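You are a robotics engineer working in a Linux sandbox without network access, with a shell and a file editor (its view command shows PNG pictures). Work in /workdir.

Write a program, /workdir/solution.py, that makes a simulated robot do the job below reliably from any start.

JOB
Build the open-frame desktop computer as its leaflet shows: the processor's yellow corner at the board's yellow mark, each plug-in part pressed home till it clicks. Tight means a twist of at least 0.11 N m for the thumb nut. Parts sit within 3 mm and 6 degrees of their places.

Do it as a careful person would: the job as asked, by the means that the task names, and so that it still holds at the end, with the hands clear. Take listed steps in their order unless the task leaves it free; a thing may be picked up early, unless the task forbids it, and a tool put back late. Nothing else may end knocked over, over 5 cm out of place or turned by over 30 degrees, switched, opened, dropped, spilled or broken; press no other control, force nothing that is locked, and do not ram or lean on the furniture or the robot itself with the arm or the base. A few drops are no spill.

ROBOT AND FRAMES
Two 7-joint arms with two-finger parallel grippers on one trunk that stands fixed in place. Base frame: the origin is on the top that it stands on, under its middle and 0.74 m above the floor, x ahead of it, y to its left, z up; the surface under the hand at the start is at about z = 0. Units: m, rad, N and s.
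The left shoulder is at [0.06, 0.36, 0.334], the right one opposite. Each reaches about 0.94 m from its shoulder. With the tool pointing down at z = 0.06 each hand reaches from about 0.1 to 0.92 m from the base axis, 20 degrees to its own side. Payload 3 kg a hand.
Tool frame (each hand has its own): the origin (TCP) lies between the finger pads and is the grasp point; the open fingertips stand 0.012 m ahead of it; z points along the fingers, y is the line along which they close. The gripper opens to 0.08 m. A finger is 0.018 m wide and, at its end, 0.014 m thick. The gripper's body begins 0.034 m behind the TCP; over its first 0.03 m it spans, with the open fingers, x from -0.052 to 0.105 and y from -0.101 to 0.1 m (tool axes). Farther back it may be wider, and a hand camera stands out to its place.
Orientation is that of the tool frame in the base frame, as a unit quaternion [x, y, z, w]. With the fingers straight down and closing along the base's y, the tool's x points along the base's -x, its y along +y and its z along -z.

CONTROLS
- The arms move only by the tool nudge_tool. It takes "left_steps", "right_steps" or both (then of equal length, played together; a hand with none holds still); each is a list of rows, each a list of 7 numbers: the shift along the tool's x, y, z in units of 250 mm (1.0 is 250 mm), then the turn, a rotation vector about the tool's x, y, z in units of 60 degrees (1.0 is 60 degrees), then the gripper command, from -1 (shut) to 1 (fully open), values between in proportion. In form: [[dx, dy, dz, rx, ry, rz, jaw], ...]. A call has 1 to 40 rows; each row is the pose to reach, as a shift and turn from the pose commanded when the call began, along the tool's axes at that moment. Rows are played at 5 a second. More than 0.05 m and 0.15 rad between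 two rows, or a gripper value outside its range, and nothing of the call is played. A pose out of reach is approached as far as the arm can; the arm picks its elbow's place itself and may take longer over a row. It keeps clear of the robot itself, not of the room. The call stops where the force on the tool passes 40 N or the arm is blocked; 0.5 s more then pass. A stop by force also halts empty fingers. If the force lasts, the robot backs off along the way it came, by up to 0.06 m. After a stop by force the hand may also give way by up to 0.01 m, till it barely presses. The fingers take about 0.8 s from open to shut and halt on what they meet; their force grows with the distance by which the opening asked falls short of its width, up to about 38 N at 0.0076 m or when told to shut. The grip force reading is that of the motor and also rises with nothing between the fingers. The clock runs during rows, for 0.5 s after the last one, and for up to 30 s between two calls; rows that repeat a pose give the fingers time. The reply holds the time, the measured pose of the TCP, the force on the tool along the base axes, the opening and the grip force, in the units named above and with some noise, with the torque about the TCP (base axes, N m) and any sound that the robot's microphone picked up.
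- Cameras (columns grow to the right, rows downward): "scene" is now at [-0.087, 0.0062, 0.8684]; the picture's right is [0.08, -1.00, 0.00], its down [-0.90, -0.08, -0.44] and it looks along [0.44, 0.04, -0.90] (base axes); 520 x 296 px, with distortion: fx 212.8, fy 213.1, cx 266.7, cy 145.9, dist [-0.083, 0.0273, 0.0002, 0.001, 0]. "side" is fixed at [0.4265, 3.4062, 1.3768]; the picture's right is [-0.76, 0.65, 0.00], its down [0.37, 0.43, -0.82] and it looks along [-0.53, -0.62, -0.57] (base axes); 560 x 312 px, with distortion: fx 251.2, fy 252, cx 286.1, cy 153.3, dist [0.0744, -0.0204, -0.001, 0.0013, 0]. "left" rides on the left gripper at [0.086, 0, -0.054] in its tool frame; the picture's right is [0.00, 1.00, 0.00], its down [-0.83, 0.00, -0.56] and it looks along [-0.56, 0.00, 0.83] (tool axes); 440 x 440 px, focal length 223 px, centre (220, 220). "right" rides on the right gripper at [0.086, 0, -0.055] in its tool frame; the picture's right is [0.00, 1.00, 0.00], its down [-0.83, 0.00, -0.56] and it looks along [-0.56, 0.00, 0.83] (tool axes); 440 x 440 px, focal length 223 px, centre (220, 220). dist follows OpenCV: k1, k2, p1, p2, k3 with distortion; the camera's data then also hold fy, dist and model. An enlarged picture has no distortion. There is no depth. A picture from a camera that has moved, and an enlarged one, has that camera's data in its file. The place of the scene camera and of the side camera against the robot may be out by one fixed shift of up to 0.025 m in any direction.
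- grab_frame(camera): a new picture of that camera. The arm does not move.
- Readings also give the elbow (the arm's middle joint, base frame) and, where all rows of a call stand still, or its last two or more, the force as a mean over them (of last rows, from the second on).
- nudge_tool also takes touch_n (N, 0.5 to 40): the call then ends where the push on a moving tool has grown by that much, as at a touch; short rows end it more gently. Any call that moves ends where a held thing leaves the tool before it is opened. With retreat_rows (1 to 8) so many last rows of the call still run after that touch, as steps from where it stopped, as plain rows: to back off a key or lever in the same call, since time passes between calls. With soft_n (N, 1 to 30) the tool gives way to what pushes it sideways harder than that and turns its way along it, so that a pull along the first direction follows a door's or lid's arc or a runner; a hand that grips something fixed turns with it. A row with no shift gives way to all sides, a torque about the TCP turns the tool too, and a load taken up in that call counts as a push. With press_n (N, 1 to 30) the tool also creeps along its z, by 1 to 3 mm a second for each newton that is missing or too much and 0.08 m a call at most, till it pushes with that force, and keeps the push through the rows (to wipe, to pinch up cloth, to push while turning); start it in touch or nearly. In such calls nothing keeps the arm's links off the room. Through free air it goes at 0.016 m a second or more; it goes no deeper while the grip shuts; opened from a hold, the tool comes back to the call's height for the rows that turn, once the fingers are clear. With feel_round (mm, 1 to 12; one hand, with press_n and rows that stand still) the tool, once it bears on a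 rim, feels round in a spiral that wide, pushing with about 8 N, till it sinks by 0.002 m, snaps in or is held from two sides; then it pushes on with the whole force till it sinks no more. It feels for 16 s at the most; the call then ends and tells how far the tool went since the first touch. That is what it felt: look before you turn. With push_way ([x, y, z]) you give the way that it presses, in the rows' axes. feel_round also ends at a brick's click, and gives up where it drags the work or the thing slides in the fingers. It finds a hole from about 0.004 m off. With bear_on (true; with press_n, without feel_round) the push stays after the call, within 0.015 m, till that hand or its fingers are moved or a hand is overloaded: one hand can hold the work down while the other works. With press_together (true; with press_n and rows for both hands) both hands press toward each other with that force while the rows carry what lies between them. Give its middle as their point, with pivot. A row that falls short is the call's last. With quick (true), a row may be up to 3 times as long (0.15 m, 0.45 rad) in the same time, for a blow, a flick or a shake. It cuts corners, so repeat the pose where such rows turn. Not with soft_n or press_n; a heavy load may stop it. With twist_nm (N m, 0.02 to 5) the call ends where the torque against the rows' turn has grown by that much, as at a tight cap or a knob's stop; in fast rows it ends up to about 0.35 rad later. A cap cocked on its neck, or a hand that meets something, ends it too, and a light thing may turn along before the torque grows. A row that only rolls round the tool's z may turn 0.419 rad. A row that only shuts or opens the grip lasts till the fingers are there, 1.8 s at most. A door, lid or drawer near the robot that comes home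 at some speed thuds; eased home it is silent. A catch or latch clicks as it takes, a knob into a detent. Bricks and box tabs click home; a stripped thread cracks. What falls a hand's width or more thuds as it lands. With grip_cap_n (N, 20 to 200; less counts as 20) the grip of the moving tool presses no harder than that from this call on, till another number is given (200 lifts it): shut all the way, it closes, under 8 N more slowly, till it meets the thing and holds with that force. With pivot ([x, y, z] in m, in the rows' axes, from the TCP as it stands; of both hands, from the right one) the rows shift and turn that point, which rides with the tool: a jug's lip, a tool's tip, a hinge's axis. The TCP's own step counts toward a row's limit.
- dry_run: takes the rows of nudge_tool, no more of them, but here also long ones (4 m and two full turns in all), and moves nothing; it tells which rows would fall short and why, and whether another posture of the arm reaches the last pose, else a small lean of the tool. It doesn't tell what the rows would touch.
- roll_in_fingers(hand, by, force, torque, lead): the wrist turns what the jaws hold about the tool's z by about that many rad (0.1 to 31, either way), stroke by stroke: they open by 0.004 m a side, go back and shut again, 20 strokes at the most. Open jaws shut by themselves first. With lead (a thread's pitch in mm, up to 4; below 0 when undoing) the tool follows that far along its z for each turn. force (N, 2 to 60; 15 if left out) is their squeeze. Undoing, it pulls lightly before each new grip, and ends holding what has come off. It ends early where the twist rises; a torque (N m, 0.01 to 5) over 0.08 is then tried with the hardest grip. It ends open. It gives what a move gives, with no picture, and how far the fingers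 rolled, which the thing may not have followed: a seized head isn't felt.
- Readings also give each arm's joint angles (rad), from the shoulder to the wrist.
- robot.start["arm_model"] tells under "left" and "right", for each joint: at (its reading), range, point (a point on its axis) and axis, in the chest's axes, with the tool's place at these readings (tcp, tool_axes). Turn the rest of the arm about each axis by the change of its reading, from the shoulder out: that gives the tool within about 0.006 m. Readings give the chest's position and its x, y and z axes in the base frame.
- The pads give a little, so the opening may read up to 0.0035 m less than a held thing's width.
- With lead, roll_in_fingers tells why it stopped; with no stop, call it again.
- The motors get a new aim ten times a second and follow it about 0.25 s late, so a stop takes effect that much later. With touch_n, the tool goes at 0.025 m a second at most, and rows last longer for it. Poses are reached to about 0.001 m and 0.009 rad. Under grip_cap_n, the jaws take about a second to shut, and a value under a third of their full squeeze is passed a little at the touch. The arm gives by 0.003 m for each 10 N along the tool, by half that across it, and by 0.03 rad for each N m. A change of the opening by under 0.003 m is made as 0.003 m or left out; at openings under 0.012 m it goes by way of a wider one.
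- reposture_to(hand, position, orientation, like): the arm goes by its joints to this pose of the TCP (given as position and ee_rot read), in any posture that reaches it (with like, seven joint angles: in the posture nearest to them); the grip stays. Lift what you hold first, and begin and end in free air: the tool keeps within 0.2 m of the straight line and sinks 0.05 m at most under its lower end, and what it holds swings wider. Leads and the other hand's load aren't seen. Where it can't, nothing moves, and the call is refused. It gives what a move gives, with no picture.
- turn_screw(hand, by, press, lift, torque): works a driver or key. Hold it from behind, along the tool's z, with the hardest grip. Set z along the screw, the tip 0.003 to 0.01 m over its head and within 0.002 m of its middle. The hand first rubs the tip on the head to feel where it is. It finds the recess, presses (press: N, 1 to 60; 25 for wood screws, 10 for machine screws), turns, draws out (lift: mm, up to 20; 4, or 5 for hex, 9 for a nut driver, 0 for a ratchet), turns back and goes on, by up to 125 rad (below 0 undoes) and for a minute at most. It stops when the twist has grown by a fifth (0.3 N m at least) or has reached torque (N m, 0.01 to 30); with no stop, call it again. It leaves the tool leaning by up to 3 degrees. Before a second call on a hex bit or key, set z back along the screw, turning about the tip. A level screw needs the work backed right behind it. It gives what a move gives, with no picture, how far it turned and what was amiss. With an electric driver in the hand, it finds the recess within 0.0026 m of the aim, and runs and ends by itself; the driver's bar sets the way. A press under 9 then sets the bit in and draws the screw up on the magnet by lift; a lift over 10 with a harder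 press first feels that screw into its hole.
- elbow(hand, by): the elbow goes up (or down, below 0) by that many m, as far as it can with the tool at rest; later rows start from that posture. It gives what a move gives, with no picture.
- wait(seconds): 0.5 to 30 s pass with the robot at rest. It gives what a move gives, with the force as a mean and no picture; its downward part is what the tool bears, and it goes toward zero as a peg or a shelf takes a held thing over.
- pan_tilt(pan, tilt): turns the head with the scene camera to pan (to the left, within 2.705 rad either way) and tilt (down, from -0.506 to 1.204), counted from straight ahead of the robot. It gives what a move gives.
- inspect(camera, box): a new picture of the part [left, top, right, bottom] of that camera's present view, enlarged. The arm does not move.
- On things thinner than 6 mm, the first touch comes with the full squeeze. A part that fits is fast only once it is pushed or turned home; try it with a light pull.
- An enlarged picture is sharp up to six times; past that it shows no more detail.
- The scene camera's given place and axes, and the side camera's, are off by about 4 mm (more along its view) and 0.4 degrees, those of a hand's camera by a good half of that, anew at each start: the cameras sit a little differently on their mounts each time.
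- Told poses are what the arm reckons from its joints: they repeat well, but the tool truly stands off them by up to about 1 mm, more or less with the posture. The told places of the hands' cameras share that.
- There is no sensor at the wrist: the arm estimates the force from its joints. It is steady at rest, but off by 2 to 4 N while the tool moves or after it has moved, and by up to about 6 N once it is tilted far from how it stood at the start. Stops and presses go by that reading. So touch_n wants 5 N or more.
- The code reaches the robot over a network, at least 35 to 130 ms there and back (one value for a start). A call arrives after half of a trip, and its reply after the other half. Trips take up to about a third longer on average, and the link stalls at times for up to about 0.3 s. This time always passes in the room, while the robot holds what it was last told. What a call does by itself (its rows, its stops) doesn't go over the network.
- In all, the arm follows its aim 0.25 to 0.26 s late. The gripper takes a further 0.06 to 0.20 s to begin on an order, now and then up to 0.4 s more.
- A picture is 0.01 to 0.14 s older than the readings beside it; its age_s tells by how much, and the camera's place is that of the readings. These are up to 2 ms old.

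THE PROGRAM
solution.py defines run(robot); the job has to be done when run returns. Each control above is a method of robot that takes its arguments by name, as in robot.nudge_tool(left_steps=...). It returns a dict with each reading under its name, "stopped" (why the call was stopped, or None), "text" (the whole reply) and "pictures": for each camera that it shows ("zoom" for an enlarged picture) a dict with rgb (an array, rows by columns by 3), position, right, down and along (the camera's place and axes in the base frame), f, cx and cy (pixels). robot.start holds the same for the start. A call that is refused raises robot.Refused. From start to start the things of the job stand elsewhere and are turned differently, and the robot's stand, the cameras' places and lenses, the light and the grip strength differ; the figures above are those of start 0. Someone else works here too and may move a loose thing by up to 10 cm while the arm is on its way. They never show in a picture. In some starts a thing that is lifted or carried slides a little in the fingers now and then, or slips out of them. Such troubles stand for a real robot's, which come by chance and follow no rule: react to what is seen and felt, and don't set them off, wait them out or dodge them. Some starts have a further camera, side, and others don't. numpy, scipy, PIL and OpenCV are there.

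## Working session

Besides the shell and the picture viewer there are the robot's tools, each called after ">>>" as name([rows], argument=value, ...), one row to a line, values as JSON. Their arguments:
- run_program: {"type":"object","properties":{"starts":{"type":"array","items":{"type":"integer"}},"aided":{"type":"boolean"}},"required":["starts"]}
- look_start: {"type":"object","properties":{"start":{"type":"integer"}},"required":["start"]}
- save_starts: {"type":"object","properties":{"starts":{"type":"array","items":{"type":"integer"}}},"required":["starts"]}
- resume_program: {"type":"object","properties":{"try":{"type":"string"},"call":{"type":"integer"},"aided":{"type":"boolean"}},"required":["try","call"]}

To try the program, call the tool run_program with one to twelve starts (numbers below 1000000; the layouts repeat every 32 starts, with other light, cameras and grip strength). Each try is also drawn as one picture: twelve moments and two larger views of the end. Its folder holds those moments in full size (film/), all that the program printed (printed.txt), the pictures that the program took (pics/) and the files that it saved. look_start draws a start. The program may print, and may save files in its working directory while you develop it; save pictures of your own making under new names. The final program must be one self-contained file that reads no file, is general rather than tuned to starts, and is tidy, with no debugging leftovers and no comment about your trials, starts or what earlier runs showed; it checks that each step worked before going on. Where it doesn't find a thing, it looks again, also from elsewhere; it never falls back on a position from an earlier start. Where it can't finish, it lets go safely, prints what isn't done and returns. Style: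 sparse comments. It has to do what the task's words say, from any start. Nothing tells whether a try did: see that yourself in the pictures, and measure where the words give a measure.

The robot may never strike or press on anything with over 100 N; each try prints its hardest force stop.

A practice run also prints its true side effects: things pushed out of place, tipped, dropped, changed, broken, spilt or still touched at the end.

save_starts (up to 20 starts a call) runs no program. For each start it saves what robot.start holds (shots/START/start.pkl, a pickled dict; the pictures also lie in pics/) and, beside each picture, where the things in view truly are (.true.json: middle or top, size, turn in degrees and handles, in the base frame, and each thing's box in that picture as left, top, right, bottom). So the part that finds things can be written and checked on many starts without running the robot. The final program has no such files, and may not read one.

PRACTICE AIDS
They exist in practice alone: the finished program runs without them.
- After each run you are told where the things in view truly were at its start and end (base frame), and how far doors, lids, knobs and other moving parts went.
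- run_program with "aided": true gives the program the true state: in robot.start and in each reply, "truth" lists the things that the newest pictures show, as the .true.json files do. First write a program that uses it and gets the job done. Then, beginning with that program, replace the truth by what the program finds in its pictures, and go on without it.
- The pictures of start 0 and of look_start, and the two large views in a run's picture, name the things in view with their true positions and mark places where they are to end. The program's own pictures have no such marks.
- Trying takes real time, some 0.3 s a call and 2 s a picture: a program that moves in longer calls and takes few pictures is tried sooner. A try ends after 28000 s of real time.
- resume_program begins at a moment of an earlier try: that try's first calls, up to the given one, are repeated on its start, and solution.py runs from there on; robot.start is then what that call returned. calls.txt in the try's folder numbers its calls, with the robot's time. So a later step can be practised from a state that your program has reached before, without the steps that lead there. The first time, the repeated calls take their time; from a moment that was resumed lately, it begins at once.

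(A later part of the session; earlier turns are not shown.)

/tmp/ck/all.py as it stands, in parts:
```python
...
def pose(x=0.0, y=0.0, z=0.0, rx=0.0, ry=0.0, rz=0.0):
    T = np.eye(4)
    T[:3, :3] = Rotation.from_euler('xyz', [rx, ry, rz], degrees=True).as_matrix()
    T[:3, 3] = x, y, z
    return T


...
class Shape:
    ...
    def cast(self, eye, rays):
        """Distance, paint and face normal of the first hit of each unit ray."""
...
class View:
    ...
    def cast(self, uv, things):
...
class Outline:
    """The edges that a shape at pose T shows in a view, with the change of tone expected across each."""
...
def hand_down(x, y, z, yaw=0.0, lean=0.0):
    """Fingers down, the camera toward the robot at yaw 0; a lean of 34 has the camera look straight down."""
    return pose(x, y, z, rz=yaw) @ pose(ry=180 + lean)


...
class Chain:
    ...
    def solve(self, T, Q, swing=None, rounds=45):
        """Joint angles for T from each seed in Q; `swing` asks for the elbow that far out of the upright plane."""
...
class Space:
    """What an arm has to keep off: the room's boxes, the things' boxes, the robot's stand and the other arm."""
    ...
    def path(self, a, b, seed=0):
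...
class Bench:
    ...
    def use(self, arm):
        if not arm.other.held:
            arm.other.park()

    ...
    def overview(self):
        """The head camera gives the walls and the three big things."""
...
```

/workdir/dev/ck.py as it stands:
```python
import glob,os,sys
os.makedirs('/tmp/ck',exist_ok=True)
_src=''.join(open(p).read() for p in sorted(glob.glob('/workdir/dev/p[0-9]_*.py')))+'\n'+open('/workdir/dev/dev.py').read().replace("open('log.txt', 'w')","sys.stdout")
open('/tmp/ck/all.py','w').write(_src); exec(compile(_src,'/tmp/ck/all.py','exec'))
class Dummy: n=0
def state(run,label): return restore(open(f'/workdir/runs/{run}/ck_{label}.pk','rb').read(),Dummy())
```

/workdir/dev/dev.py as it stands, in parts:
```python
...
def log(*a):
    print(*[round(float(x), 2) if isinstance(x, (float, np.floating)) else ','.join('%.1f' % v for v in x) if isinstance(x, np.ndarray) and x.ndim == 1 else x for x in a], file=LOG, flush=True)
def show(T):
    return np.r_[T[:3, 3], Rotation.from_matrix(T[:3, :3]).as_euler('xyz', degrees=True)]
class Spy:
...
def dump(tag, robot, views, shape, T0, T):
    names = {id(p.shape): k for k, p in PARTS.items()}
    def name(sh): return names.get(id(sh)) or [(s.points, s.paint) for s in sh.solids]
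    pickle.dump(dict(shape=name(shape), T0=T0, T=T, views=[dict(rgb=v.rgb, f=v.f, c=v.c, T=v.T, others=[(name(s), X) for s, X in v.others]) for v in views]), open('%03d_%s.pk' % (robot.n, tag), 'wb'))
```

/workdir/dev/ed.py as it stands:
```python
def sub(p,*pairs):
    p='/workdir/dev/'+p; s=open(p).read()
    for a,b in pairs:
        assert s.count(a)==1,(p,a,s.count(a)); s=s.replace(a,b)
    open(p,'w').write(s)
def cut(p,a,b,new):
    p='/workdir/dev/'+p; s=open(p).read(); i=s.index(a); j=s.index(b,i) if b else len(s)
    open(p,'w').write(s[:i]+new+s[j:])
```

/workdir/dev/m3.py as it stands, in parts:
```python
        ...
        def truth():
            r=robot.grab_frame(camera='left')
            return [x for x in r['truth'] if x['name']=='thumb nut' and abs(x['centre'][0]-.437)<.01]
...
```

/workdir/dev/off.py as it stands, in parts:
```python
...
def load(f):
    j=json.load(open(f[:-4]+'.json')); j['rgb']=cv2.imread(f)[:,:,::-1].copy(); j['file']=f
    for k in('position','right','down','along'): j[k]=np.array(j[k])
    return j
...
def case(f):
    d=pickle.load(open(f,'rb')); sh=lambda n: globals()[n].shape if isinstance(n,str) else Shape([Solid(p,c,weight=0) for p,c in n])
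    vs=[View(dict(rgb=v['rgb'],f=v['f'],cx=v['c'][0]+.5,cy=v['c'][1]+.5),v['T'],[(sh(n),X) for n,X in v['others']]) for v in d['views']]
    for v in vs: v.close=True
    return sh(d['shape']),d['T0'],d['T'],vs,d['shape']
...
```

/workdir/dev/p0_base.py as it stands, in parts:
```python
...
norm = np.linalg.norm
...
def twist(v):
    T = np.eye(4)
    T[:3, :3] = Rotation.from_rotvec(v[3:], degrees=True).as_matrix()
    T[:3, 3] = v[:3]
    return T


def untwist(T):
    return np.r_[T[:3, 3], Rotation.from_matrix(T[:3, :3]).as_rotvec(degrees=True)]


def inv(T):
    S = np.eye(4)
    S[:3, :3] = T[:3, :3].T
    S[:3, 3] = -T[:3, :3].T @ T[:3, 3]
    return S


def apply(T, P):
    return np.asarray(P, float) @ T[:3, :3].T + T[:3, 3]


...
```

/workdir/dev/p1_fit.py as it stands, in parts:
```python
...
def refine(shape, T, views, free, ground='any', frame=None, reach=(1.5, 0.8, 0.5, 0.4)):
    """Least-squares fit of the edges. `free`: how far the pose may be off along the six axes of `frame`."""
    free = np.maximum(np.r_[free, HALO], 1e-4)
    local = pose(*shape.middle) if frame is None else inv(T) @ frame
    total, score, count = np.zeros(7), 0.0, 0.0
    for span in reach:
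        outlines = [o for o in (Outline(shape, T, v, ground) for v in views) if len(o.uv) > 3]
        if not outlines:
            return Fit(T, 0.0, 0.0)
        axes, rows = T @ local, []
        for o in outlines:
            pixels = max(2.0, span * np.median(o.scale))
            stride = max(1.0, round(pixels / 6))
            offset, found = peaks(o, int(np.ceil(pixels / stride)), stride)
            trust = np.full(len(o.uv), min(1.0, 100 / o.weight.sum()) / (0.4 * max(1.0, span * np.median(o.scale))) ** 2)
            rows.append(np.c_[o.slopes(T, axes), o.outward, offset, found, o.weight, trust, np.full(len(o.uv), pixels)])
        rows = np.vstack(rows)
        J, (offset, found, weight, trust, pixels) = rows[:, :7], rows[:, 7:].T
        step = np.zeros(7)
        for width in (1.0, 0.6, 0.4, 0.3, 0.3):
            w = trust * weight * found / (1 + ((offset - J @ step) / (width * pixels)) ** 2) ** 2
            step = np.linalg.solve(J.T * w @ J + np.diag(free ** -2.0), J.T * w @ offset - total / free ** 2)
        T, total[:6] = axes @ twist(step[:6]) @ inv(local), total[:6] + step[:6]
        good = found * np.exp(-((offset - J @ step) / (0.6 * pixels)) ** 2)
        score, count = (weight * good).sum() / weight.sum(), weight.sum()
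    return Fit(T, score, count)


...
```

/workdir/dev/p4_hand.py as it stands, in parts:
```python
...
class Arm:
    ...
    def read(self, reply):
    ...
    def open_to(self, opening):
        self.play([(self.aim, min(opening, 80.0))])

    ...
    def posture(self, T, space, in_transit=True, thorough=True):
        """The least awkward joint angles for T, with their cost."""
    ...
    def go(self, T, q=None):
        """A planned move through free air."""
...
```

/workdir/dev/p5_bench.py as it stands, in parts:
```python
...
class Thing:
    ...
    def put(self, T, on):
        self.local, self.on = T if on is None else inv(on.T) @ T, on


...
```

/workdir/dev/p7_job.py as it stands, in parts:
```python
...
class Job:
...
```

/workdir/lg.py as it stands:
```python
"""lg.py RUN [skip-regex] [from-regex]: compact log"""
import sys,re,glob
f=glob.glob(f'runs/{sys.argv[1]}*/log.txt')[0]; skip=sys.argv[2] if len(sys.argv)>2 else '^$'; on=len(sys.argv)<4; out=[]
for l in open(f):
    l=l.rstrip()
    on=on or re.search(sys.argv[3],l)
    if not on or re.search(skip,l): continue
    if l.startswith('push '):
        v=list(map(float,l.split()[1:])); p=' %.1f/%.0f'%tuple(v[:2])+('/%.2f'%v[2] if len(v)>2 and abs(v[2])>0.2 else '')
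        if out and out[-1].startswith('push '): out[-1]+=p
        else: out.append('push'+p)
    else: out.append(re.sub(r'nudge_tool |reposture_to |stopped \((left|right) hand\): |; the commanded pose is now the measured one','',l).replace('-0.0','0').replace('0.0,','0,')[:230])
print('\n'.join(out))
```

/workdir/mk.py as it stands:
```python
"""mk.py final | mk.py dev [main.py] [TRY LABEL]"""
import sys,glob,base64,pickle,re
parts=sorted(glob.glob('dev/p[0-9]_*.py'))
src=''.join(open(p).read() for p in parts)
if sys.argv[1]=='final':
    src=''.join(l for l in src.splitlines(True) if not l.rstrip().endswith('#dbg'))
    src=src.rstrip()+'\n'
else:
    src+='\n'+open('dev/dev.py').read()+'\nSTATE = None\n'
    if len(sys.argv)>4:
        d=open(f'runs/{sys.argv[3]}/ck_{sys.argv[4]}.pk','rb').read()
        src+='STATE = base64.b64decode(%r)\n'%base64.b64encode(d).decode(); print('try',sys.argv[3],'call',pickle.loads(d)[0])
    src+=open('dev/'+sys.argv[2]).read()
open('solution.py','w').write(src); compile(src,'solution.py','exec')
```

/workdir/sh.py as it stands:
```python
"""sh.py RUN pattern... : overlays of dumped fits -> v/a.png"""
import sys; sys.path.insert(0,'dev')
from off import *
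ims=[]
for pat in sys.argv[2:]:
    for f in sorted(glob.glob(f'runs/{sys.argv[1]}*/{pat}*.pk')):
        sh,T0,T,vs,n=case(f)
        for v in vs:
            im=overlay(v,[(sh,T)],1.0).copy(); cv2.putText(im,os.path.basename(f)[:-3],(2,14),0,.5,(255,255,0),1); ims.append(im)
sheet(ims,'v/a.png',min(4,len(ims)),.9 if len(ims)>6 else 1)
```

View /workdir/v/a.png

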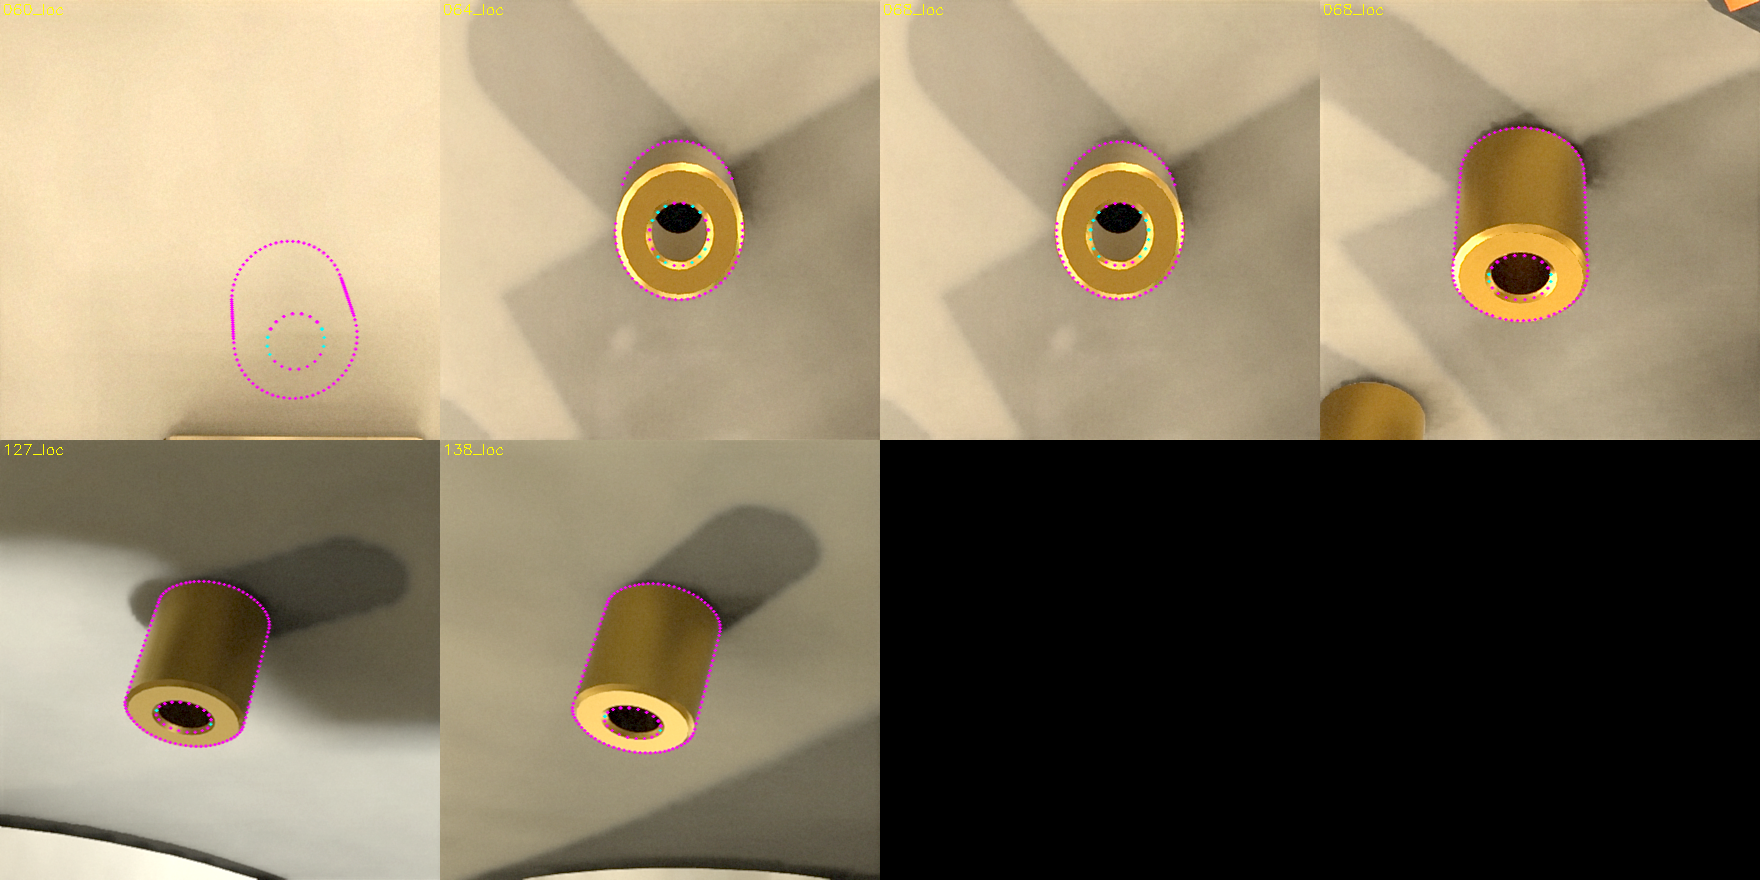

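```bash
cd /workdir; cat dev/off.py | head -60; python3 - <<'E'
import json,glob,numpy as np
for s in range(16):
    f=glob.glob(f'/workdir/runs/00[89]_start{s}/truth.json')[0]; T=json.load(open(f))
    if s==0: print(str(T)[:300])
E
```

```text
import json,glob,os,sys,numpy as np,cv2
from scipy.spatial.transform import Rotation as Rot
def load(f):
    j=json.load(open(f[:-4]+'.json')); j['rgb']=cv2.imread(f)[:,:,::-1].copy(); j['file']=f
    for k in('position','right','down','along'): j[k]=np.array(j[k])
    return j
def camRT(c):
    M=np.c_[c['right'],c['down'],c['along']]; U,_,V=np.linalg.svd(M); return U@V,c['position']
def session(d):
    f=sorted(glob.glob(d+'/pics/*_zoom.png')); tags=[l.split()[1:4] for l in open(d+'/printed.txt') if l.startswith('VIEW')]
    S={}
    for a,t in zip(f,tags): 
        c=load(a); c['tag']=t; S.setdefault(t[0],[]).append(c)
    return S
def sheet(ims,out,cols,scale=1):
    ims=[cv2.resize(i,None,fx=scale,fy=scale,interpolation=cv2.INTER_CUBIC if scale>1 else cv2.INTER_AREA) if scale!=1 else i for i in ims]
    h=max(i.shape[0] for i in ims);w=max(i.shape[1] for i in ims);r=(len(ims)+cols-1)//cols
    M=np.zeros((r*h,cols*w,3),np.uint8)
    for k,i in enumerate(ims): M[k//cols*h:k//cols*h+i.shape[0],k%cols*w:k%cols*w+i.shape[1]]=i if i.ndim==3 else i[...,None]
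    cv2.imwrite(out,M[:,:,::-1])
def gam(im,g=.6):
    x=im/255.; x=x/max(np.percentile(x,99.5),.2); return (np.clip(x,0,1)**g*255).astype(np.uint8)
for _f in ('p0_base','p1_fit','p2_parts','p2_find','p3_arm','p4_hand','p5_bench','dbg'):
    if os.path.exists(f'/workdir/dev/{_f}.py'): exec(open(f'/workdir/dev/{_f}.py').read())
np.set_printoptions(suppress=True,precision=3,linewidth=170)
def camT(c):
    T=np.eye(4); T[:3,:3],p=camRT(c); T[:3,3]=p*1000; return T
def ortho(view,T,x0,x1,y0,y1,res=.15,gridmm=10,g=.6):
    xs=np.arange(x0,x1,res); ys=np.arange(y1,y0,-res); X,Y=np.meshgrid(xs,ys)
    uv=view.project(apply(T,np.stack([X,Y,0*X],-1))).astype(np.float32)
    im=cv2.remap(gam(view.rgb,g),uv,None,cv2.INTER_CUBIC)
    if gridmm:
        ov=im.copy()
        for x in np.arange(np.ceil(x0/gridmm)*gridmm,x1,gridmm):
            u=int(round((x-x0)/res)); cv2.line(ov,(u,0),(u,im.shape[0]),(0,255,255),1); cv2.putText(im,'%d'%x,(u+2,12),0,.4,(255,255,0),1)
        for y in np.arange(np.ceil(y0/gridmm)*gridmm,y1,gridmm):
            v=int(round((y1-y)/res)); cv2.line(ov,(0,v),(im.shape[1],v),(0,255,255),1); cv2.putText(im,'%d'%y,(2,v-2),0,.4,(255,255,0),1)
        im=cv2.addWeighted(im,.75,ov,.25,0)
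    return im
def bind(shape):
    """per sample: solid, vertex a, vertex b, t"""
    out=[]
    for s in shape.samples:
        so=shape.solids[int(s[14])]; best=None
        for a,b,n1,n2 in so.edges:
            if np.allclose(n1,s[6:9]) and np.allclose(n2,s[9:12]):
                t=(s[:3]-a)@(b-a)/((b-a)@(b-a))
                if -1e-6<=t<=1+1e-6 and norm(a+t*(b-a)-s[:3])<1e-5: best=(a,b,t);break
        a,b,t=best
        out.append((int(s[14]),norm(so.points-a,axis=1).argmin(),norm(so.points-b,axis=1).argmin(),t))
    return out
def bundle(build,par,pics,T,C=None,sigC=(1e-4,)*6,sigT=(3,3,3,1,1,2),sigD=(.4,.4,.4,.08,.08,.08),ground='table',reach=(1.5,1.5,1,1,.7,.7,.5,.5,.4,.4),sigP=2.,fixed=(),D=None,step=1.5,others=None):
    """T: part pose; C: camera correction; D: per-view deviation"""
    C=np.eye(4) if C is None else C; par=dict(par); names=[k for k in par if k not in fixed]; par0=dict(par)
    views=[View(c,c['T'] if 'T' in c else camT(c),c.get('others',())) for c in pics]; told=[v.T for v in views]
    D=np.zeros((len(pics),6)) if D is None else D.copy(); totC=np.zeros(6); totT=np.zeros(6); n=len(names)
    for span in reach:
        sh=Shape(build(par),step)
        off=np.cumsum([0]+[len(s.points) for s in sh.solids])
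        ia=np.zeros(len(sh.samples),int); ib=ia.copy(); tt=np.zeros(len(ia))
[[{'name': 'open computer frame', 'centre': [0.363, 0.08, 0.019], 'size': [0.215, 0.215, 0.038], 'yaw': -91.0, 'tilt': 0, 'foot_top_z': [0.0, 0.038]}, {'name': 'main board', 'centre': [0.346, 0.33, 0.036], 'size': [0.17, 0.17, 0.033], 'yaw': -92.0, 'tilt': 0, 'foot_top_z': [0.02, 0.053]}, {'name': '
```

```bash
cd /workdir; for s in 1 6; do echo "=== $s"; python3 lg.py 030_start$s '^calib|^found|^  File|^    |Traceback|^regard|^base|^room|TOUCH|^  nut seen|^rise|^width|^locate' 'checkpoint 15' | tail -70 | cut -c1-170; done
```

```text
=== 1
#378 {'twist_nm': 0.2408} z 46.6 F 0.6,2.6,-2.1 Mz 05 w 14.0
#382 {'twist_nm': 0.2408} z 46.3 F -0.8,1.9,-1.4 Mz -0.12 w 14.6
#386 {'twist_nm': 0.2408} z 46.0 F -1.5,1.3,-0.5 Mz 0.01 w 14.8
#390 {'twist_nm': 0.2408} z 46.6 F 0.4,0.3,-0.3 Mz 09 w 13.9
#394 {'twist_nm': 0.2408} z 46.4 F 0.9,1.5,-0.1 Mz 07 w 14.8
#398 {'twist_nm': 0.2408} z 45.9 F 0.8,0.5,-1.3 Mz 02 w 14.2
#402 {'twist_nm': 0.2408} z 46.1 F 0.4,2.3,-1.5 Mz -0.15 w 14.2
#406 {'twist_nm': 0.2408} z 45.9 F 0.7,1.4,-1.6 Mz -0.16 w 14.8
#410 {'twist_nm': 0.2408} z 46.0 F -0.9,2.2,0.2 Mz -0.13 w 13.9
#414 {'twist_nm': 0.2408} z 45.8 F 0.9,1.5,-0.5 Mz 03 w 14.8
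#418 {'twist_nm': 0.2408} z 45.9 F -0.1,2.0,-1.9 Mz 01 w 14.2
#422 {'twist_nm': 0.2408} z 46.1 F 0.3,1.7,-1.0 Mz 04 w 14.2
#426 {'twist_nm': 0.2408} z 45.8 F -0.8,1.6,-1.2 Mz -0.15 w 14.8
#430 {'twist_nm': 0.2408} z 46.8 F 1.1,1.1,-3.0 Mz 05 w 13.9
#434 {'twist_nm': 0.2408} z 46.5 F 1.0,1.9,0.3 Mz 04 w 14.8
#438 {'twist_nm': 0.2408} z 46.3 F 0.2,1.9,1.7 Mz 06 w 14.2 stopped in row 4 (left hand): the torque grew by the amount asked
#442 {'twist_nm': 0.2408} z 46.1 F 0.7,-0.3,-0.8 Mz 05 w 14.0
#446 {'twist_nm': 0.2408} z 46.0 F 1.0,1.6,-0.7 Mz 01 w 14.8
#450 {'twist_nm': 0.2408} z 46.4 F 0.2,1.6,-1.6 Mz 07 w 13.9
#454 {'twist_nm': 0.2408} z 46.1 F 0.9,3.0,-0.3 Mz -0.18 w 14.8
#458 {'twist_nm': 0.2408} z 45.8 F 0.3,2.9,-0.9 Mz 01 w 14.4
#462 {'twist_nm': 0.2408} z 46.2 F 0.8,1.0,0.0 Mz -0.11 w 14.0
#466 {'twist_nm': 0.2408} z 45.9 F -1.1,2.3,-0.5 Mz -0.12 w 14.8
#470 {'twist_nm': 0.2408} z 46.0 F 1.3,1.8,0.7 Mz 0.02 w 14.0
#474 {'twist_nm': 0.2408} z 46.1 F 1.4,3.5,-1.0 Mz 09 w 14.6
#478 {'twist_nm': 0.2408} z 47.0 F 2.1,0.9,2.4 Mz 0.02 w 14.6
#482 {'twist_nm': 0.2408} z 46.4 F -0.3,2.7,-1.5 Mz 09 w 14.0
#486 {'twist_nm': 0.2408} z 46.2 F -0.5,1.2,-2.7 Mz -0.13 w 14.8
#490 {'twist_nm': 0.2408} z 46.0 F -0.9,2.7,-0.5 Mz 01 w 14.0
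#494 {'twist_nm': 0.2408} z 46.2 F -0.7,3.7,-1.0 Mz 0.0 w 13.9
#498 {'twist_nm': 0.2408} z 46.0 F -2.1,5.0,-2.1 Mz 0.0 w 13.9
#502 {'twist_nm': 0.2408} z 46.4 F -0.4,1.7,-1.6 Mz 02 w 14.0
#506 {'twist_nm': 0.2408} z 46.2 F 0.2,0.2,-2.0 Mz 07 w 14.0
#510 {'twist_nm': 0.2408} z 46.9 F 0.6,1.3,1.9 Mz 0.0 w 14.2
#514 {'twist_nm': 0.2408} z 46.6 F 0.2,1.3,-0.9 Mz 03 w 14.4
#518 {'twist_nm': 0.2408} z 46.4 F 1.6,3.1,-1.2 Mz 08 w 14.8 stopped in row 3 (left hand): the torque grew by the amount asked
#522 {'twist_nm': 0.2408} z 46.2 F -0.2,2.0,-0.9 Mz 0.09 w 14.8
#526 {'twist_nm': 0.2408} z 46.4 F -0.5,2.9,-0.8 Mz -0.13 w 14.0 stopped in row 2 (left hand): the torque grew by the amount asked
#530 {'twist_nm': 0.2408} z 46.3 F -1.1,2.1,-2.8 Mz -0.23 w 13.9 stopped in row 3 (left hand): the torque grew by the amount asked
nut end ................X...................X.XX 4.76 -0.89 t 771.2
== checkpoint 14 call 539 t 773.8 real 500
plan thumb nut 3.87 right grip 0,0,14.0,180,0,180.0 depth 8 open 32.0 295.0,319.1,14.6,180,0,-180.0 None
stud 0.0 -2.0,-2.0
lowered 0 0 0.1,0,2.8 -0.6
arc -6 6 425.1,18.3,46.5,-180,0,-147.6
strokes 72 0
strokes 144 01
strokes 216 01
strokes 288 01
strokes 360 0
strokes 432 01
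strokes 504 01
strokes 576 01
strokes 648 0
strokes 720 01
strokes 792 01
strokes 864 01
strokes 936 01
nut end  01 9.29 t 1597.4
plan thumb nut 3.55 right grip 0,0,14.0,180,0,180.0 depth 8 open 32.0 425.0,18.1,48.3,180,0,-147.6 None
LOST thumb nut 425.0,17.9,34.3,0,0,32.4
plan thumb nut 3.98 right grip 0,0,14.0,180,0,180.0 depth 8 open 32.0 241.1,301.4,14.0,180,0,-50.0 None
find base 0.54 352.9,-60.6,30,0,0,-87.8
find base 0.53 352.7,-60.6,30,0,0,-87.7
find base 0.56 352.7,-60.9,30,0,0,-87.8
PUT DOWN thumb nut
<run_path>.Trouble: no place to lay the thumb nut down

PUT DOWN thumb nut
END 1218 1666.6
=== 6
== checkpoint 15 call 254 t 304.1 real 187
plan thumb nut 3.74 left grip 0,0,14.0,180,0,180.0 depth 8 open 32.0 209.3,73.0,14.0,180,0,90.0 None
stud 0.81 -0.5,-0.1
lowered 0 0 0.4,0.4,3.7 1.8
arc -4 16 284.8,28.7,45.6,180,0,151.1
strokes 120 0.0
strokes 240 0
strokes 360 0.0
strokes 480 0.0
strokes 600 0
strokes 720 0
strokes 840 0.0
strokes 960 0.0
nut end  0.0 9.3 t 723.1
plan thumb nut 3.48 left grip 0,0,14.0,180,0,180.0 depth 8 open 32.0 284.9,28.7,47.3,-180,0,141.1 None
LOST thumb nut 284.9,28.7,33.4,0,0,-38.9
plan thumb nut 3.71 right grip 0,0,14.0,180,0,180.0 depth 8 open 32.0 162.8,145.6,14.0,180,0,180.0 None
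stud 0.0 -2.0,-2.0
lowered 0 0 0.2,0.3,9.2 0.1
lowered 1.3 0 -1.1,0.1,9.1 0.7
lowered -1.3 0 1.8,0,9.2 0.5
lowered 0 1.2 0.4,1.7,9.1 0.1
lowered 0 -1.2 -0.2,-1.1,8.9 0.9
lowered 2.6 0 -1.9,0.1,8.9 0.0
lowered -2.6 0 2.5,0.4,9.1 -0.7
PUT DOWN thumb nut
LOST thumb nut 540.2,-460.1,0.1,0.1,-0.1,-0.1
<run_path>.Trouble: no grip on the thumb nut

END 613 808.5
```

```bash
cd /workdir; sed -i "s/.replace('-0.0','0').replace('0.0,','0,')/.replace('-0.0,','0,')/" lg.py; python3 lg.py 030_start1 'twist_nm|^regard|^room|TOUCH|^width' 'checkpoint 15' | head -62 | cut -c1-150; python3 lg.py 030_start6 'twist_nm|^regard|^room|TOUCH|^width' 'checkpoint 15' | head -16 | cut -c1-150;  ls runs/030_start1/*stud* runs/030_start6/*stud*
```

```text
== checkpoint 15 call 244 t 293.2 real 178
plan thumb nut 3.88 left grip 0.0,0.0,14.0,180.0,0.0,180.0 depth 8 open 32.0 179.4,9.1,14.0,180.0,0.0,30.0 None
locate thumb nut 0.54 0.24 179.5,8.7,-1.9,0.0,-0.1,-150.0 moved 0.1,-0.4,-1.9,0,0.0,0.0
locate thumb nut 0.6 0.27 180.0,8.8,0.6,0.0,-0.1,-150.0 moved 0.5,0.1,2.4,0,0.0,0.0
base 0.63 0.6,0.1,2.1 352.7,-60.4,27.8,-87.5
base 0.6 -0.3,0.4,2.1 352.2,-60.3,29.9,-87.7
stud 0.78 -0.1,-0.4
rise 0.0 depth 7.5
lowered 0 0 0.6,0.2,3.2 1.8
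arc -12 6 273.1,12.2,46.4,180.0,0.0,142.3
  nut seen 0.0 0,0,-0.4
  nut seen 0.0 0.1,0.2,-1.2
strokes 108 0.82
  nut seen 0.0 0.1,0.1,-1.4
strokes 216 0.94
  nut seen 0.0 0.1,0.1,-1.6
strokes 324 1.16
  nut seen 0.0 0.1,0.2,-2.0
strokes 432 1.54
  nut seen 0.0 0.0,0.0,-2.2
strokes 540 1.73
  nut seen 0.0 0,-0.1,-2.4
strokes 648 1.96
  nut seen 0.0 -0.1,-0.1,-2.5
strokes 756 2.07
  nut seen 0.0 0.2,0.3,-2.7
strokes 864 2.32
  nut seen 0.0 0.2,0.3,-3.1
strokes 972 2.64
  nut seen 0.0 0.1,0.1,-3.2
strokes 1080 2.74
  nut seen 0.0 0.1,0.1,-3.5
strokes 1188 3.03
  nut seen 0.0 0.1,0.1,-3.6
strokes 1296 3.2
  nut seen 0.0 0.1,0.3,-3.6
strokes 1404 3.2
  nut seen 0.0 0.2,0.5,-5.2
  nut seen 0.0 0.3,0.5,-5.2
nut end ................X...................X.XX 4.76 -0.89 t 771.2
== checkpoint 14 call 539 t 773.8 real 500
plan thumb nut 3.87 right grip 0.0,0.0,14.0,180.0,0.0,180.0 depth 8 open 32.0 295.0,319.1,14.6,180.0,0.0,-180.0 None
locate thumb nut 0.6 0.1 295.3,319.1,-0.2,0.0,0,0.0 moved 0.2,0,-0.7,0,0.0,0.0
locate thumb nut 0.68 0.23 295.2,319.0,0.2,0.0,-0.1,0.0 moved -0.1,-0.1,0.3,0.0,-0.1,0.0
base 0.7 0.1,-0.5,0.1 352.4,-60.7,30.0,-87.6
base 0.0 -0.8,1.1,-0.1 351.8,-59.3,30.0,-87.6
stud 0.0 -2.0,-2.0
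rise 0.0 depth 7.5
lowered 0 0 0.1,0.0,2.8 -0.6
arc -6 6 425.1,18.3,46.5,-180.0,0.0,-147.6
  nut seen 0.0 0.6,-0.8,5.0
  nut seen 0.0 0.6,-0.8,5.0
strokes 72 -0.0
  nut seen 0.0 0.6,-0.8,5.0
strokes 144 -0.01
  nut seen 0.0 0.6,-0.8,5.0
strokes 216 -0.01
  nut seen 0.0 0.6,-0.8,5.0
strokes 288 -0.01
  nut seen 0.0 0.6,-0.8,5.0
strokes 360 -0.0
  nut seen 0.0 0.6,-0.8,5.0
== checkpoint 15 call 254 t 304.1 real 187
plan thumb nut 3.74 left grip 0.0,0.0,14.0,180.0,0.0,180.0 depth 8 open 32.0 209.3,73.0,14.0,180.0,0.0,90.0 None
locate thumb nut 0.58 0.1 208.7,74.3,-0.5,0,0.0,-90.0 moved -0.6,1.3,-0.5,0.0,0.0,0.0
locate thumb nut 0.65 0.14 208.6,74.4,0,-0.1,-0.1,-90.0 moved -0.2,0.1,0.5,-0.1,0.1,0.0
base 0.63 1.4,-0.4,1.0 363.1,-45.6,28.4,-88.9
base 0.55 -0.2,-0.1,0.6 362.8,-45.7,29.0,-88.9
stud 0.81 -0.5,-0.1
rise 0.0 depth 8.5
lowered 0 0 0.4,0.4,3.7 1.8
arc -4 16 284.8,28.7,45.6,180.0,0.0,151.1
  nut seen 0.0 -0.4,-0.9,5.0
  nut seen 0.0 -0.4,-0.9,5.0
strokes 120 0.0
  nut seen 0.0 -0.4,-0.9,5.0
strokes 240 -0.0
  nut seen 0.0 -0.4,-0.9,5.0
runs/030_start1/084_stud.pk
runs/030_start1/119_stud.pk
runs/030_start1/160_stud.pk
runs/030_start1/196_stud.pk
runs/030_start1/273_stud.pk
runs/030_start1/567_stud.pk
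runs/030_start6/084_stud.pk
runs/030_start6/118_stud.pk
runs/030_start6/153_stud.pk
runs/030_start6/188_stud.pk
runs/030_start6/281_stud.pk
runs/030_start6/580_stud.pk
```

```bash
cd /workdir; python3 sh.py 030_start1 567_stud 56?_base; cat > /tmp/t.py <<'E'
import sys,time; sys.path.insert(0,'/workdir/dev')
exec(open('/workdir/dev/ck.py').read())
job=state('030_start1','14'); b=job.bench
for t in b.things: print(t.part.name,show(t.T).round(1),t.on and getattr(t.on,'part',t.on).name,t.fitted)
E
python3 /tmp/t.py
```

```text
robot [0. 0. 0. 0. 0. 0.] None False
frame [352.2 -60.3   0.9  -0.    0.  -87.7] main board False
main board [352.2 -60.3  29.9  -0.    0.  -87.7] None True
card holder [ 334.7 -382.1   -0.1   -0.     0.   -86.6] None False
memory module [ 364.4 -292.1    9.    -0.     0.   -86.6] card holder False
memory module [ 366.7 -330.1    8.9   -0.     0.   -86.6] card holder False
power module [ 394.3 -373.5    8.9   -0.     0.   -86.6] card holder False
boot stick [ 364.7 -465.4    8.9   -0.     0.   -86.6] card holder False
wireless card [ 412.6 -462.6    8.9   -0.     0.   -86.6] card holder False
leaflet [592.8 -26.3   0.    0.    0.  -90. ] None False
board rest [329.7 169.    0.    0.    0.  -91. ] None False
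graphics card [ 456.1 -516.2   17.    90.    -0.   -33.5] None False
fan [ 527.7 -212.3   -0.     0.     0.     9.8] None False
drive [ 554.9 -319.3   -0.     0.     0.   107. ] None False
processor block [530.1  19.9   0.    0.    0.   89.5] None False
processor [508.6 146.6  -0.    0.    0.  167.8] None False
power button [ 222.7 -225.5    7.9  -55.4   90.     0. ] None False
thumb nut [273.1  12.1  29.9  -0.    0.  -37.7] main board True
thumb nut [358.6 380.    0.    0.    0.   -0. ] None False
thumb nut [295.  319.1   0.6   0.   -0.    0. ] None False
thumb nut [241.1 301.4   0.    0.    0.   -0. ] None False
spacer [ 431.4 -133.2   12.9   -0.     0.   -17.7] frame True
spacer [273.   12.8  13.    0.    0.    2.3] frame True
spacer [425.4  18.8  12.9   0.    0.    2.3] frame True
spacer [ 279.2 -139.2   12.9   -0.     0.   -17.7] frame True
```

View /workdir/v/a.png

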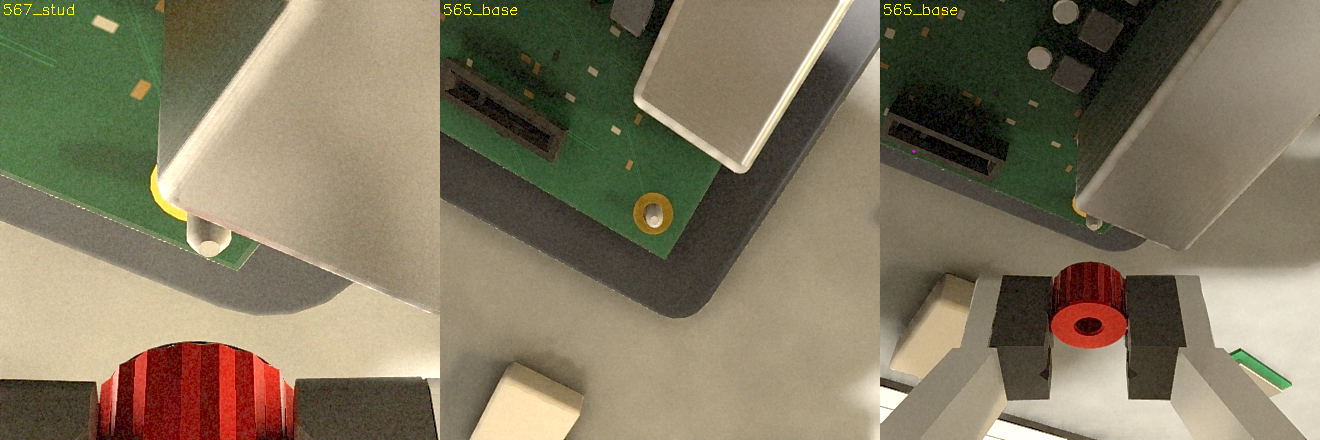

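```bash
cd /workdir; cat > /tmp/t.py <<'E'
import sys,time; sys.path.insert(0,'/workdir/dev')
from off import *
import pickle
for f in ('559_base','565_base'):
  f=glob.glob('runs/030_start1/'+f[:2]+'[1-9]_base.pk'); print(f)
for f in sorted(glob.glob('runs/030_start1/5[56]?_base.pk')):
    sh,T0,T,vs,n=case(f)
    for v in vs:
        uv=np.random.default_rng(0).uniform(0,440,(500,2)); far,p,nn,w=v.cast(uv,v.others)
        print(f,np.unique(w,return_counts=True),len(Outline(sh,T0,v).uv),len(Outline(sh,T,v).uv), T[:3,:3].round(4).ravel(), np.linalg.det(T[:3,:3]),np.linalg.det(v.T[:3,:3]))
E
python3 /tmp/t.py
```

```text
['runs/030_start1/559_base.pk']
['runs/030_start1/565_base.pk']
runs/030_start1/559_base.pk (array([-1,  1, 13, 21]), array([232, 250,  13,   5])) 247 173 [ 0.042  0.999  0.    -0.998  0.042 -0.    -0.    -0.     0.999] 0.9969745328001809 0.999999999999999
runs/030_start1/565_base.pk (array([-1,  1, 13, 21]), array([232, 251,  13,   4])) 173 0 [ 0.043  0.997  0.    -0.994  0.043 -0.    -0.    -0.     0.993] 0.9849639220026697 0.999999999999999
runs/030_start1/565_base.pk (array([-1,  1,  8, 13, 14, 21, 23, 24]), array([154, 214,   3,  12,   1,   7, 100,   9])) 179 1 [ 0.043  0.997  0.    -0.994  0.043 -0.    -0.    -0.     0.993] 0.9849639220026697 0.999999999999999
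```

```bash
cd /workdir; cat > /tmp/e.py <<'E'
import sys; sys.path.insert(0,'/workdir/dev')
from ed import *
sub('p0_base.py',("""def apply(T, P):""","""def rigid(T):
    return twist(untwist(T))


def apply(T, P):"""))
sub('p1_fit.py',("T, total[:6] = axes @ twist(step[:6]) @ inv(local), total[:6] + step[:6]","T, total[:6] = rigid(axes @ twist(step[:6]) @ inv(local)), total[:6] + step[:6]"))
sub('p5_bench.py',("self.local, self.on = T if on is None else inv(on.T) @ T, on","self.local, self.on = rigid(T if on is None else inv(on.T) @ T), on"))
E
python3 /tmp/e.py; python3 - <<'E'
import json,glob,numpy as np
for s in range(16):
    f=glob.glob(f'/workdir/runs/00[89]_start{s}/truth.json')[0]; T=json.load(open(f)); seen={}
    for lst in T:
        for t in lst: seen[(t['name'],tuple(np.round(t['centre'],2)))]=t
    out=[]
    for t in seen.values():
        if any(k in t['name'] for k in('spacer','nut','processor','graphics','button','drive','sink','fan')) and 'block' not in t['name']:
            p=np.array(t['centre'][:2])*1000; d=[np.linalg.norm(p-c) for c in((60,360),(60,-360),(0,0))]
            if min(d[:2])<190 or d[2]<150: out.append('%s(%d,%d)%s%d'%(t['name'].split()[-1][:6],*p,'LRP'[np.argmin(np.array(d)+(0,0,40))],d[np.argmin(np.array(d)+(0,0,40))]))
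    print(s,' '.join(out))
E
```

```text
0 
1 
2 module(138,-233)R149 spacer(160,286)L124 spacer(244,347)L184 nut(127,1)P127
3 card(28,-186)R176 nut(48,250)L110 nut(58,117)P130 module(120,15)P120 spacer(170,395)L115
4 module(232,-382)R173
5 nut(207,371)L147
6 nut(133,219)L158
7 spacer(65,93)P113 spacer(186,293)L142 spacer(106,63)P123
8 spacer(49,230)L130
9 module(244,-332)R186 spacer(215,287)L171
10 card(164,-213)R180
11 card(151,-194)R189
12 module(5,-236)R135 spacer(39,244)L117 spacer(201,340)L142 nut(109,177)L189
13 card(140,-193)R185 module(211,-329)R154 spacer(29,126)P129
14 
15 card(154,-216)R171 module(107,-71)P128 spacer(172,219)L180 spacer(186,265)L157
```

```bash
cd /workdir; cat > dev/m6.py <<'E'
def run(robot):
    robot=Spy(robot)
    try:
        job=Job(robot); b=job.bench; b.overview(); L,R=b.arms; out=[]
        for arm,c,phis in (L,(60,360),(10,-40,-95)),(R,(60,360),(-40,-95)),(L,(0,0),(20,65)),(R,(0,0),(20,65)):
            b.use(arm); arm.open_to(28)
            for phi in phis:
                for cam,lean in (0,0),(0,10),(0,22),(180,30),(180,45),(45,15),(90,0):
                    # cam: direction of the camera from outward; lean: hand's top goes outward
                    def at(r,z): return pose(c[0],c[1],0,rz=phi)@pose(r,0,z)@pose(ry=lean)@hand_down(0,0,0,180+cam)
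                    sp=Space(arm.chain,b.room,[],())
                    q=None
                    for r in 120,140,170,200,240:
                        cost,q=arm.posture(at(r,15),sp,False)
                        if q is not None: break
                    if q is None: log('none',arm.side,c,phi,cam,lean); continue
                    r0=max(r,150)+40; (q1,),(ok,)=arm.chain.solve(at(r0,110),[q])
                    if not(ok and arm.go(at(r0,110),q1)): log('nogo',arm.side,c,phi,cam,lean,r); continue
                    rows=[at(r0,15),at(70,15)]
                    steps=[[*(untwist(inv(arm.aim)@T)/np.repeat([250,60],3)).tolist(),-0.3] for T in rows]
                    rep=robot.r.dry_run(**{arm.side+'_steps':steps})
                    log('DRY',arm.side,c,phi,cam,lean,'model',r,round(cost,1),rep['text'].replace('\n',' | ')[:330])
                    out.append((arm.side,c,phi,cam,lean,r0,arm.q,rep['text']))
        pickle.dump(out,open('dry.pk','wb'))
    except Exception: log('EXC',traceback.format_exc()); print('EXC')
E
python3 mk.py dev m6.py
```

```text
(no output)
```

>>> run_program(starts=[3])

```text
start 3: the program ran to its end; ended at 193 s after 160 calls; force stops 0; side effects: none; picture: runs/031_start3/film.png
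truly, at the start (base frame, m): open computer frame middle [0.298, 0.05, 0.019], turned -87.0 degrees; main board middle [0.3, 0.276, 0.036], turned -91.0 degrees; brass spacer middle [0.445, 0.435, 0.007], turned 63.0 degrees; processor middle [0.438, 0.289, 0.002], turned -105.0 degrees; thumb nut middle [0.572, 0.31, 0.005], turned 175.0 degrees; thumb nut middle [0.543, 0.356, 0.005], turned 123.0 degrees; memory module middle [0.34, -0.183, 0.026], turned -88.0 degrees; memory module middle [0.342, -0.221, 0.026], turned -88.0 degrees; graphics card middle [0.028, -0.186, 0.01], turned 154.0 degrees; power module middle [0.369, -0.264, 0.029], turned -88.0 degrees; drive module middle [0.482, -0.18, 0.007], turned -110.0 degrees; heat sink middle [0.475, 0.041, 0.02], turned -88.0 degrees; cooling fan middle [0.481, -0.078, 0.007], turned -104.0 degrees; computer leaflet middle [0.633, 0.04, 0.133], turned -90.0 degrees; processor block middle [0.481, 0.12, 0.007], turned -90.0 degrees; card holder middle [0.309, -0.272, 0.01], turned -88.0 degrees
truly, at the end (base frame, m): open computer frame middle [0.298, 0.05, 0.019], turned -87.0 degrees; main board middle [0.3, 0.276, 0.036], turned -91.0 degrees; brass spacer middle [0.445, 0.435, 0.007], turned 63.0 degrees; processor middle [0.438, 0.289, 0.002], turned -105.0 degrees; thumb nut middle [0.572, 0.31, 0.005], turned 175.0 degrees; thumb nut middle [0.543, 0.356, 0.005], turned 123.0 degrees; memory module middle [0.34, -0.183, 0.026], turned -88.0 degrees; memory module middle [0.342, -0.221, 0.026], turned -88.0 degrees; graphics card middle [0.028, -0.186, 0.01], turned 154.0 degrees; boot stick middle [0.338, -0.356, 0.03], turned -88.0 degrees; power module middle [0.369, -0.264, 0.029], turned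 -88.0 degrees; power button module middle [0.12, 0.015, 0.008], turned -16.0 degrees; drive module middle [0.482, -0.18, 0.007], turned -110.0 degrees; heat sink middle [0.475, 0.041, 0.02], turned -88.0 degrees; cooling fan middle [0.481, -0.078, 0.007], turned -104.0 degrees; processor block middle [0.481, 0.12, 0.007], turned -90.0 degrees
```

```bash
cd /workdir; grep -m2 DRY runs/031_start3/log.txt; grep "DRY\|^no\|EXC" runs/031_start3/log.txt | sed -E 's/(left|right) hand out of reach[^(]*//; s/the arm would meet the robot.s body/BODY/g; s/ and 0.0 rad//g; s/DRY //; s/short by//g' | cut -c1-150
```

```text
DRY left (60, 360) 10 0 10 model 120 2.6 left hand would fall short: row 2 (row 2: the arm would meet the robot's body; short by 0.074 m and 0.0 rad; no clear posture reaches the last pose from here)
DRY left (60, 360) 10 180 30 model 170 2.8 left hand would fall short: row 2 (row 2: the arm would meet the robot's body; short by 0.105 m and 0.0 rad; no clear posture reaches the last pose from here)
nogo left (60, 360) 10 0 0 140
left (60, 360) 10 0 10 model 120 2.6 left hand would fall short: row 2 (row 2: BODY;  0.074 m; no clear posture reaches the last pose from here)
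nogo left (60, 360) 10 0 22 120
left (60, 360) 10 180 30 model 170 2.8 left hand would fall short: row 2 (row 2: BODY;  0.105 m; no clear posture reaches the last pose from here)
left (60, 360) 10 180 45 model 140 0.9 left hand would fall short: row 2 (row 2: BODY;  0.064 m; no clear posture reaches the last pose from here)
nogo left (60, 360) 10 45 15 140
left (60, 360) 10 90 0 model 200 2.6 left hand would fall short: row 2 (row 2: BODY;  0.135 m; no clear posture reaches the last pose from here)
nogo left (60, 360) -40 0 0 140
left (60, 360) -40 0 10 model 120 2.7 left hand would fall short: row 2 (row 2: BODY;  0.079 m; no clear posture reaches the last pose from here)
nogo left (60, 360) -40 0 22 120
left (60, 360) -40 180 30 model 170 2.8 left hand would fall short: row 2 (row 2: BODY;  0.104 m; no clear posture reaches the last pose from here)
left (60, 360) -40 180 45 model 140 0.9 left hand would fall short: row 2 (row 2: BODY;  0.067 m; no clear posture reaches the last pose from here)
nogo left (60, 360) -40 45 15 140
left (60, 360) -40 90 0 model 200 2.7 left hand would fall short: row 2 (row 2: BODY;  0.14 m; no clear posture reaches the last pose from here)
nogo left (60, 360) -95 0 0 140
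left (60, 360) -95 0 10 model 140 2.1 left hand would fall short: row 2 (row 2: BODY;  0.076 m; no clear posture reaches the last pose from here)
nogo left (60, 360) -95 0 22 120
none left (60, 360) -95 180 30
none left (60, 360) -95 180 45
nogo left (60, 360) -95 45 15 170
left (60, 360) -95 90 0 model 200 2.9 left hand would fall short: row 1, 2 (row 1: BODY;  0.045 m; no clear posture reaches the last pose from here)
right (60, 360) -40 0 0 model 140 1.7 right hand would fall short: row 2 (row 2: BODY;  0.087 m; no clear posture reaches the last pose from here)
right (60, 360) -40 0 10 model 120 2.0 right hand would fall short: row 2 (row 2: BODY;  0.079 m; no clear posture reaches the last pose from here)
right (60, 360) -40 0 22 model 120 1.3 right hand would fall short: row 2 (row 2: BODY;  0.066 m; no clear posture reaches the last pose from here)
right (60, 360) -40 180 30 model 170 1.4 right hand would fall short: row 2 (row 2: BODY;  0.095 m; no clear posture reaches the last pose from here)
right (60, 360) -40 180 45 model 140 1.6 right hand would fall short: row 2 (row 2: BODY;  0.069 m; no clear posture reaches the last pose from here)
right (60, 360) -40 45 15 model 140 2.7 right hand would fall short: row 2 (row 2: BODY;  0.084 m; no clear posture reaches the last pose from here)
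right (60, 360) -40 90 0 model 200 1.8 right hand would fall short: row 2 (row 2: BODY;  0.135 m; no clear posture reaches the last pose from here)
nogo right (60, 360) -95 0 0 140
nogo right (60, 360) -95 0 10 140
right (60, 360) -95 0 22 model 120 2.7 right hand would fall short: row 1, 2 (row 1: BODY;  0.013 m; no clear posture reaches the last pose from here)
none right (60, 360) -95 180 30
none right (60, 360) -95 180 45
right (60, 360) -95 45 15 model 170 2.3 right hand would fall short: row 2 (row 2: BODY;  0.086 m; no clear posture reaches the last pose from here)
nogo right (60, 360) -95 90 0 200
left (0, 0) 20 0 0 model 140 1.8 left hand would fall short: row 2 (row 2: BODY;  0.016 m; no clear posture reaches the last pose from here; it does w
left (0, 0) 20 0 10 model 120 2.5 left hand would fall short: row 2 (row 2: BODY;  0.007 m; no clear posture reaches the last pose from here; it does 
left (0, 0) 20 0 22 model 120 1.5 every row is in reach
left (0, 0) 20 180 30 model 170 2.1 left hand would fall short: row 2 (row 2: BODY;  0.006 m; no clear posture reaches the last pose from here; it doe
left (0, 0) 20 180 45 model 140 2.1 every row is in reach
left (0, 0) 20 45 15 model 140 2.2 left hand would fall short: row 2 (row 2: BODY;  0.009 m; no clear posture reaches the last pose from here)
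left (0, 0) 20 90 0 model 200 2.1 left hand would fall short: row 2 (row 2: BODY;  0.073 m; no clear posture reaches the last pose from here)
nogo left (0, 0) 65 0 0 120
nogo left (0, 0) 65 0 10 120
nogo left (0, 0) 65 0 22 120
nogo left (0, 0) 65 180 30 140
none left (0, 0) 65 180 45
nogo left (0, 0) 65 45 15 120
nogo left (0, 0) 65 90 0 170
right (0, 0) 20 0 0 model 140 2.2 right hand would fall short: row 2 (row 2: BODY;  0.016 m; no clear posture reaches the last pose from here; it does
right (0, 0) 20 0 10 model 120 2.3 right hand would fall short: row 2 (row 2: BODY;  0.008 m; no clear posture reaches the last pose from here; it doe
right (0, 0) 20 0 22 model 120 1.2 every row is in reach
right (0, 0) 20 180 30 model 170 1.9 right hand would fall short: row 2 (row 2: BODY;  0.007 m; no clear posture reaches the last pose from here; it d
right (0, 0) 20 180 45 model 140 1.8 every row is in reach
right (0, 0) 20 45 15 model 140 2.4 right hand would fall short: row 2 (row 2: BODY;  0.01 m; no clear posture reaches the last pose from here)
right (0, 0) 20 90 0 model 200 2.4 right hand would fall short: row 2 (row 2: BODY;  0.074 m; no clear posture reaches the last pose from here)
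nogo right (0, 0) 65 0 0 120
nogo right (0, 0) 65 0 10 120
nogo right (0, 0) 65 0 22 120
nogo right (0, 0) 65 180 30 140
none right (0, 0) 65 180 45
nogo right (0, 0) 65 45 15 120
nogo right (0, 0) 65 90 0 170
```

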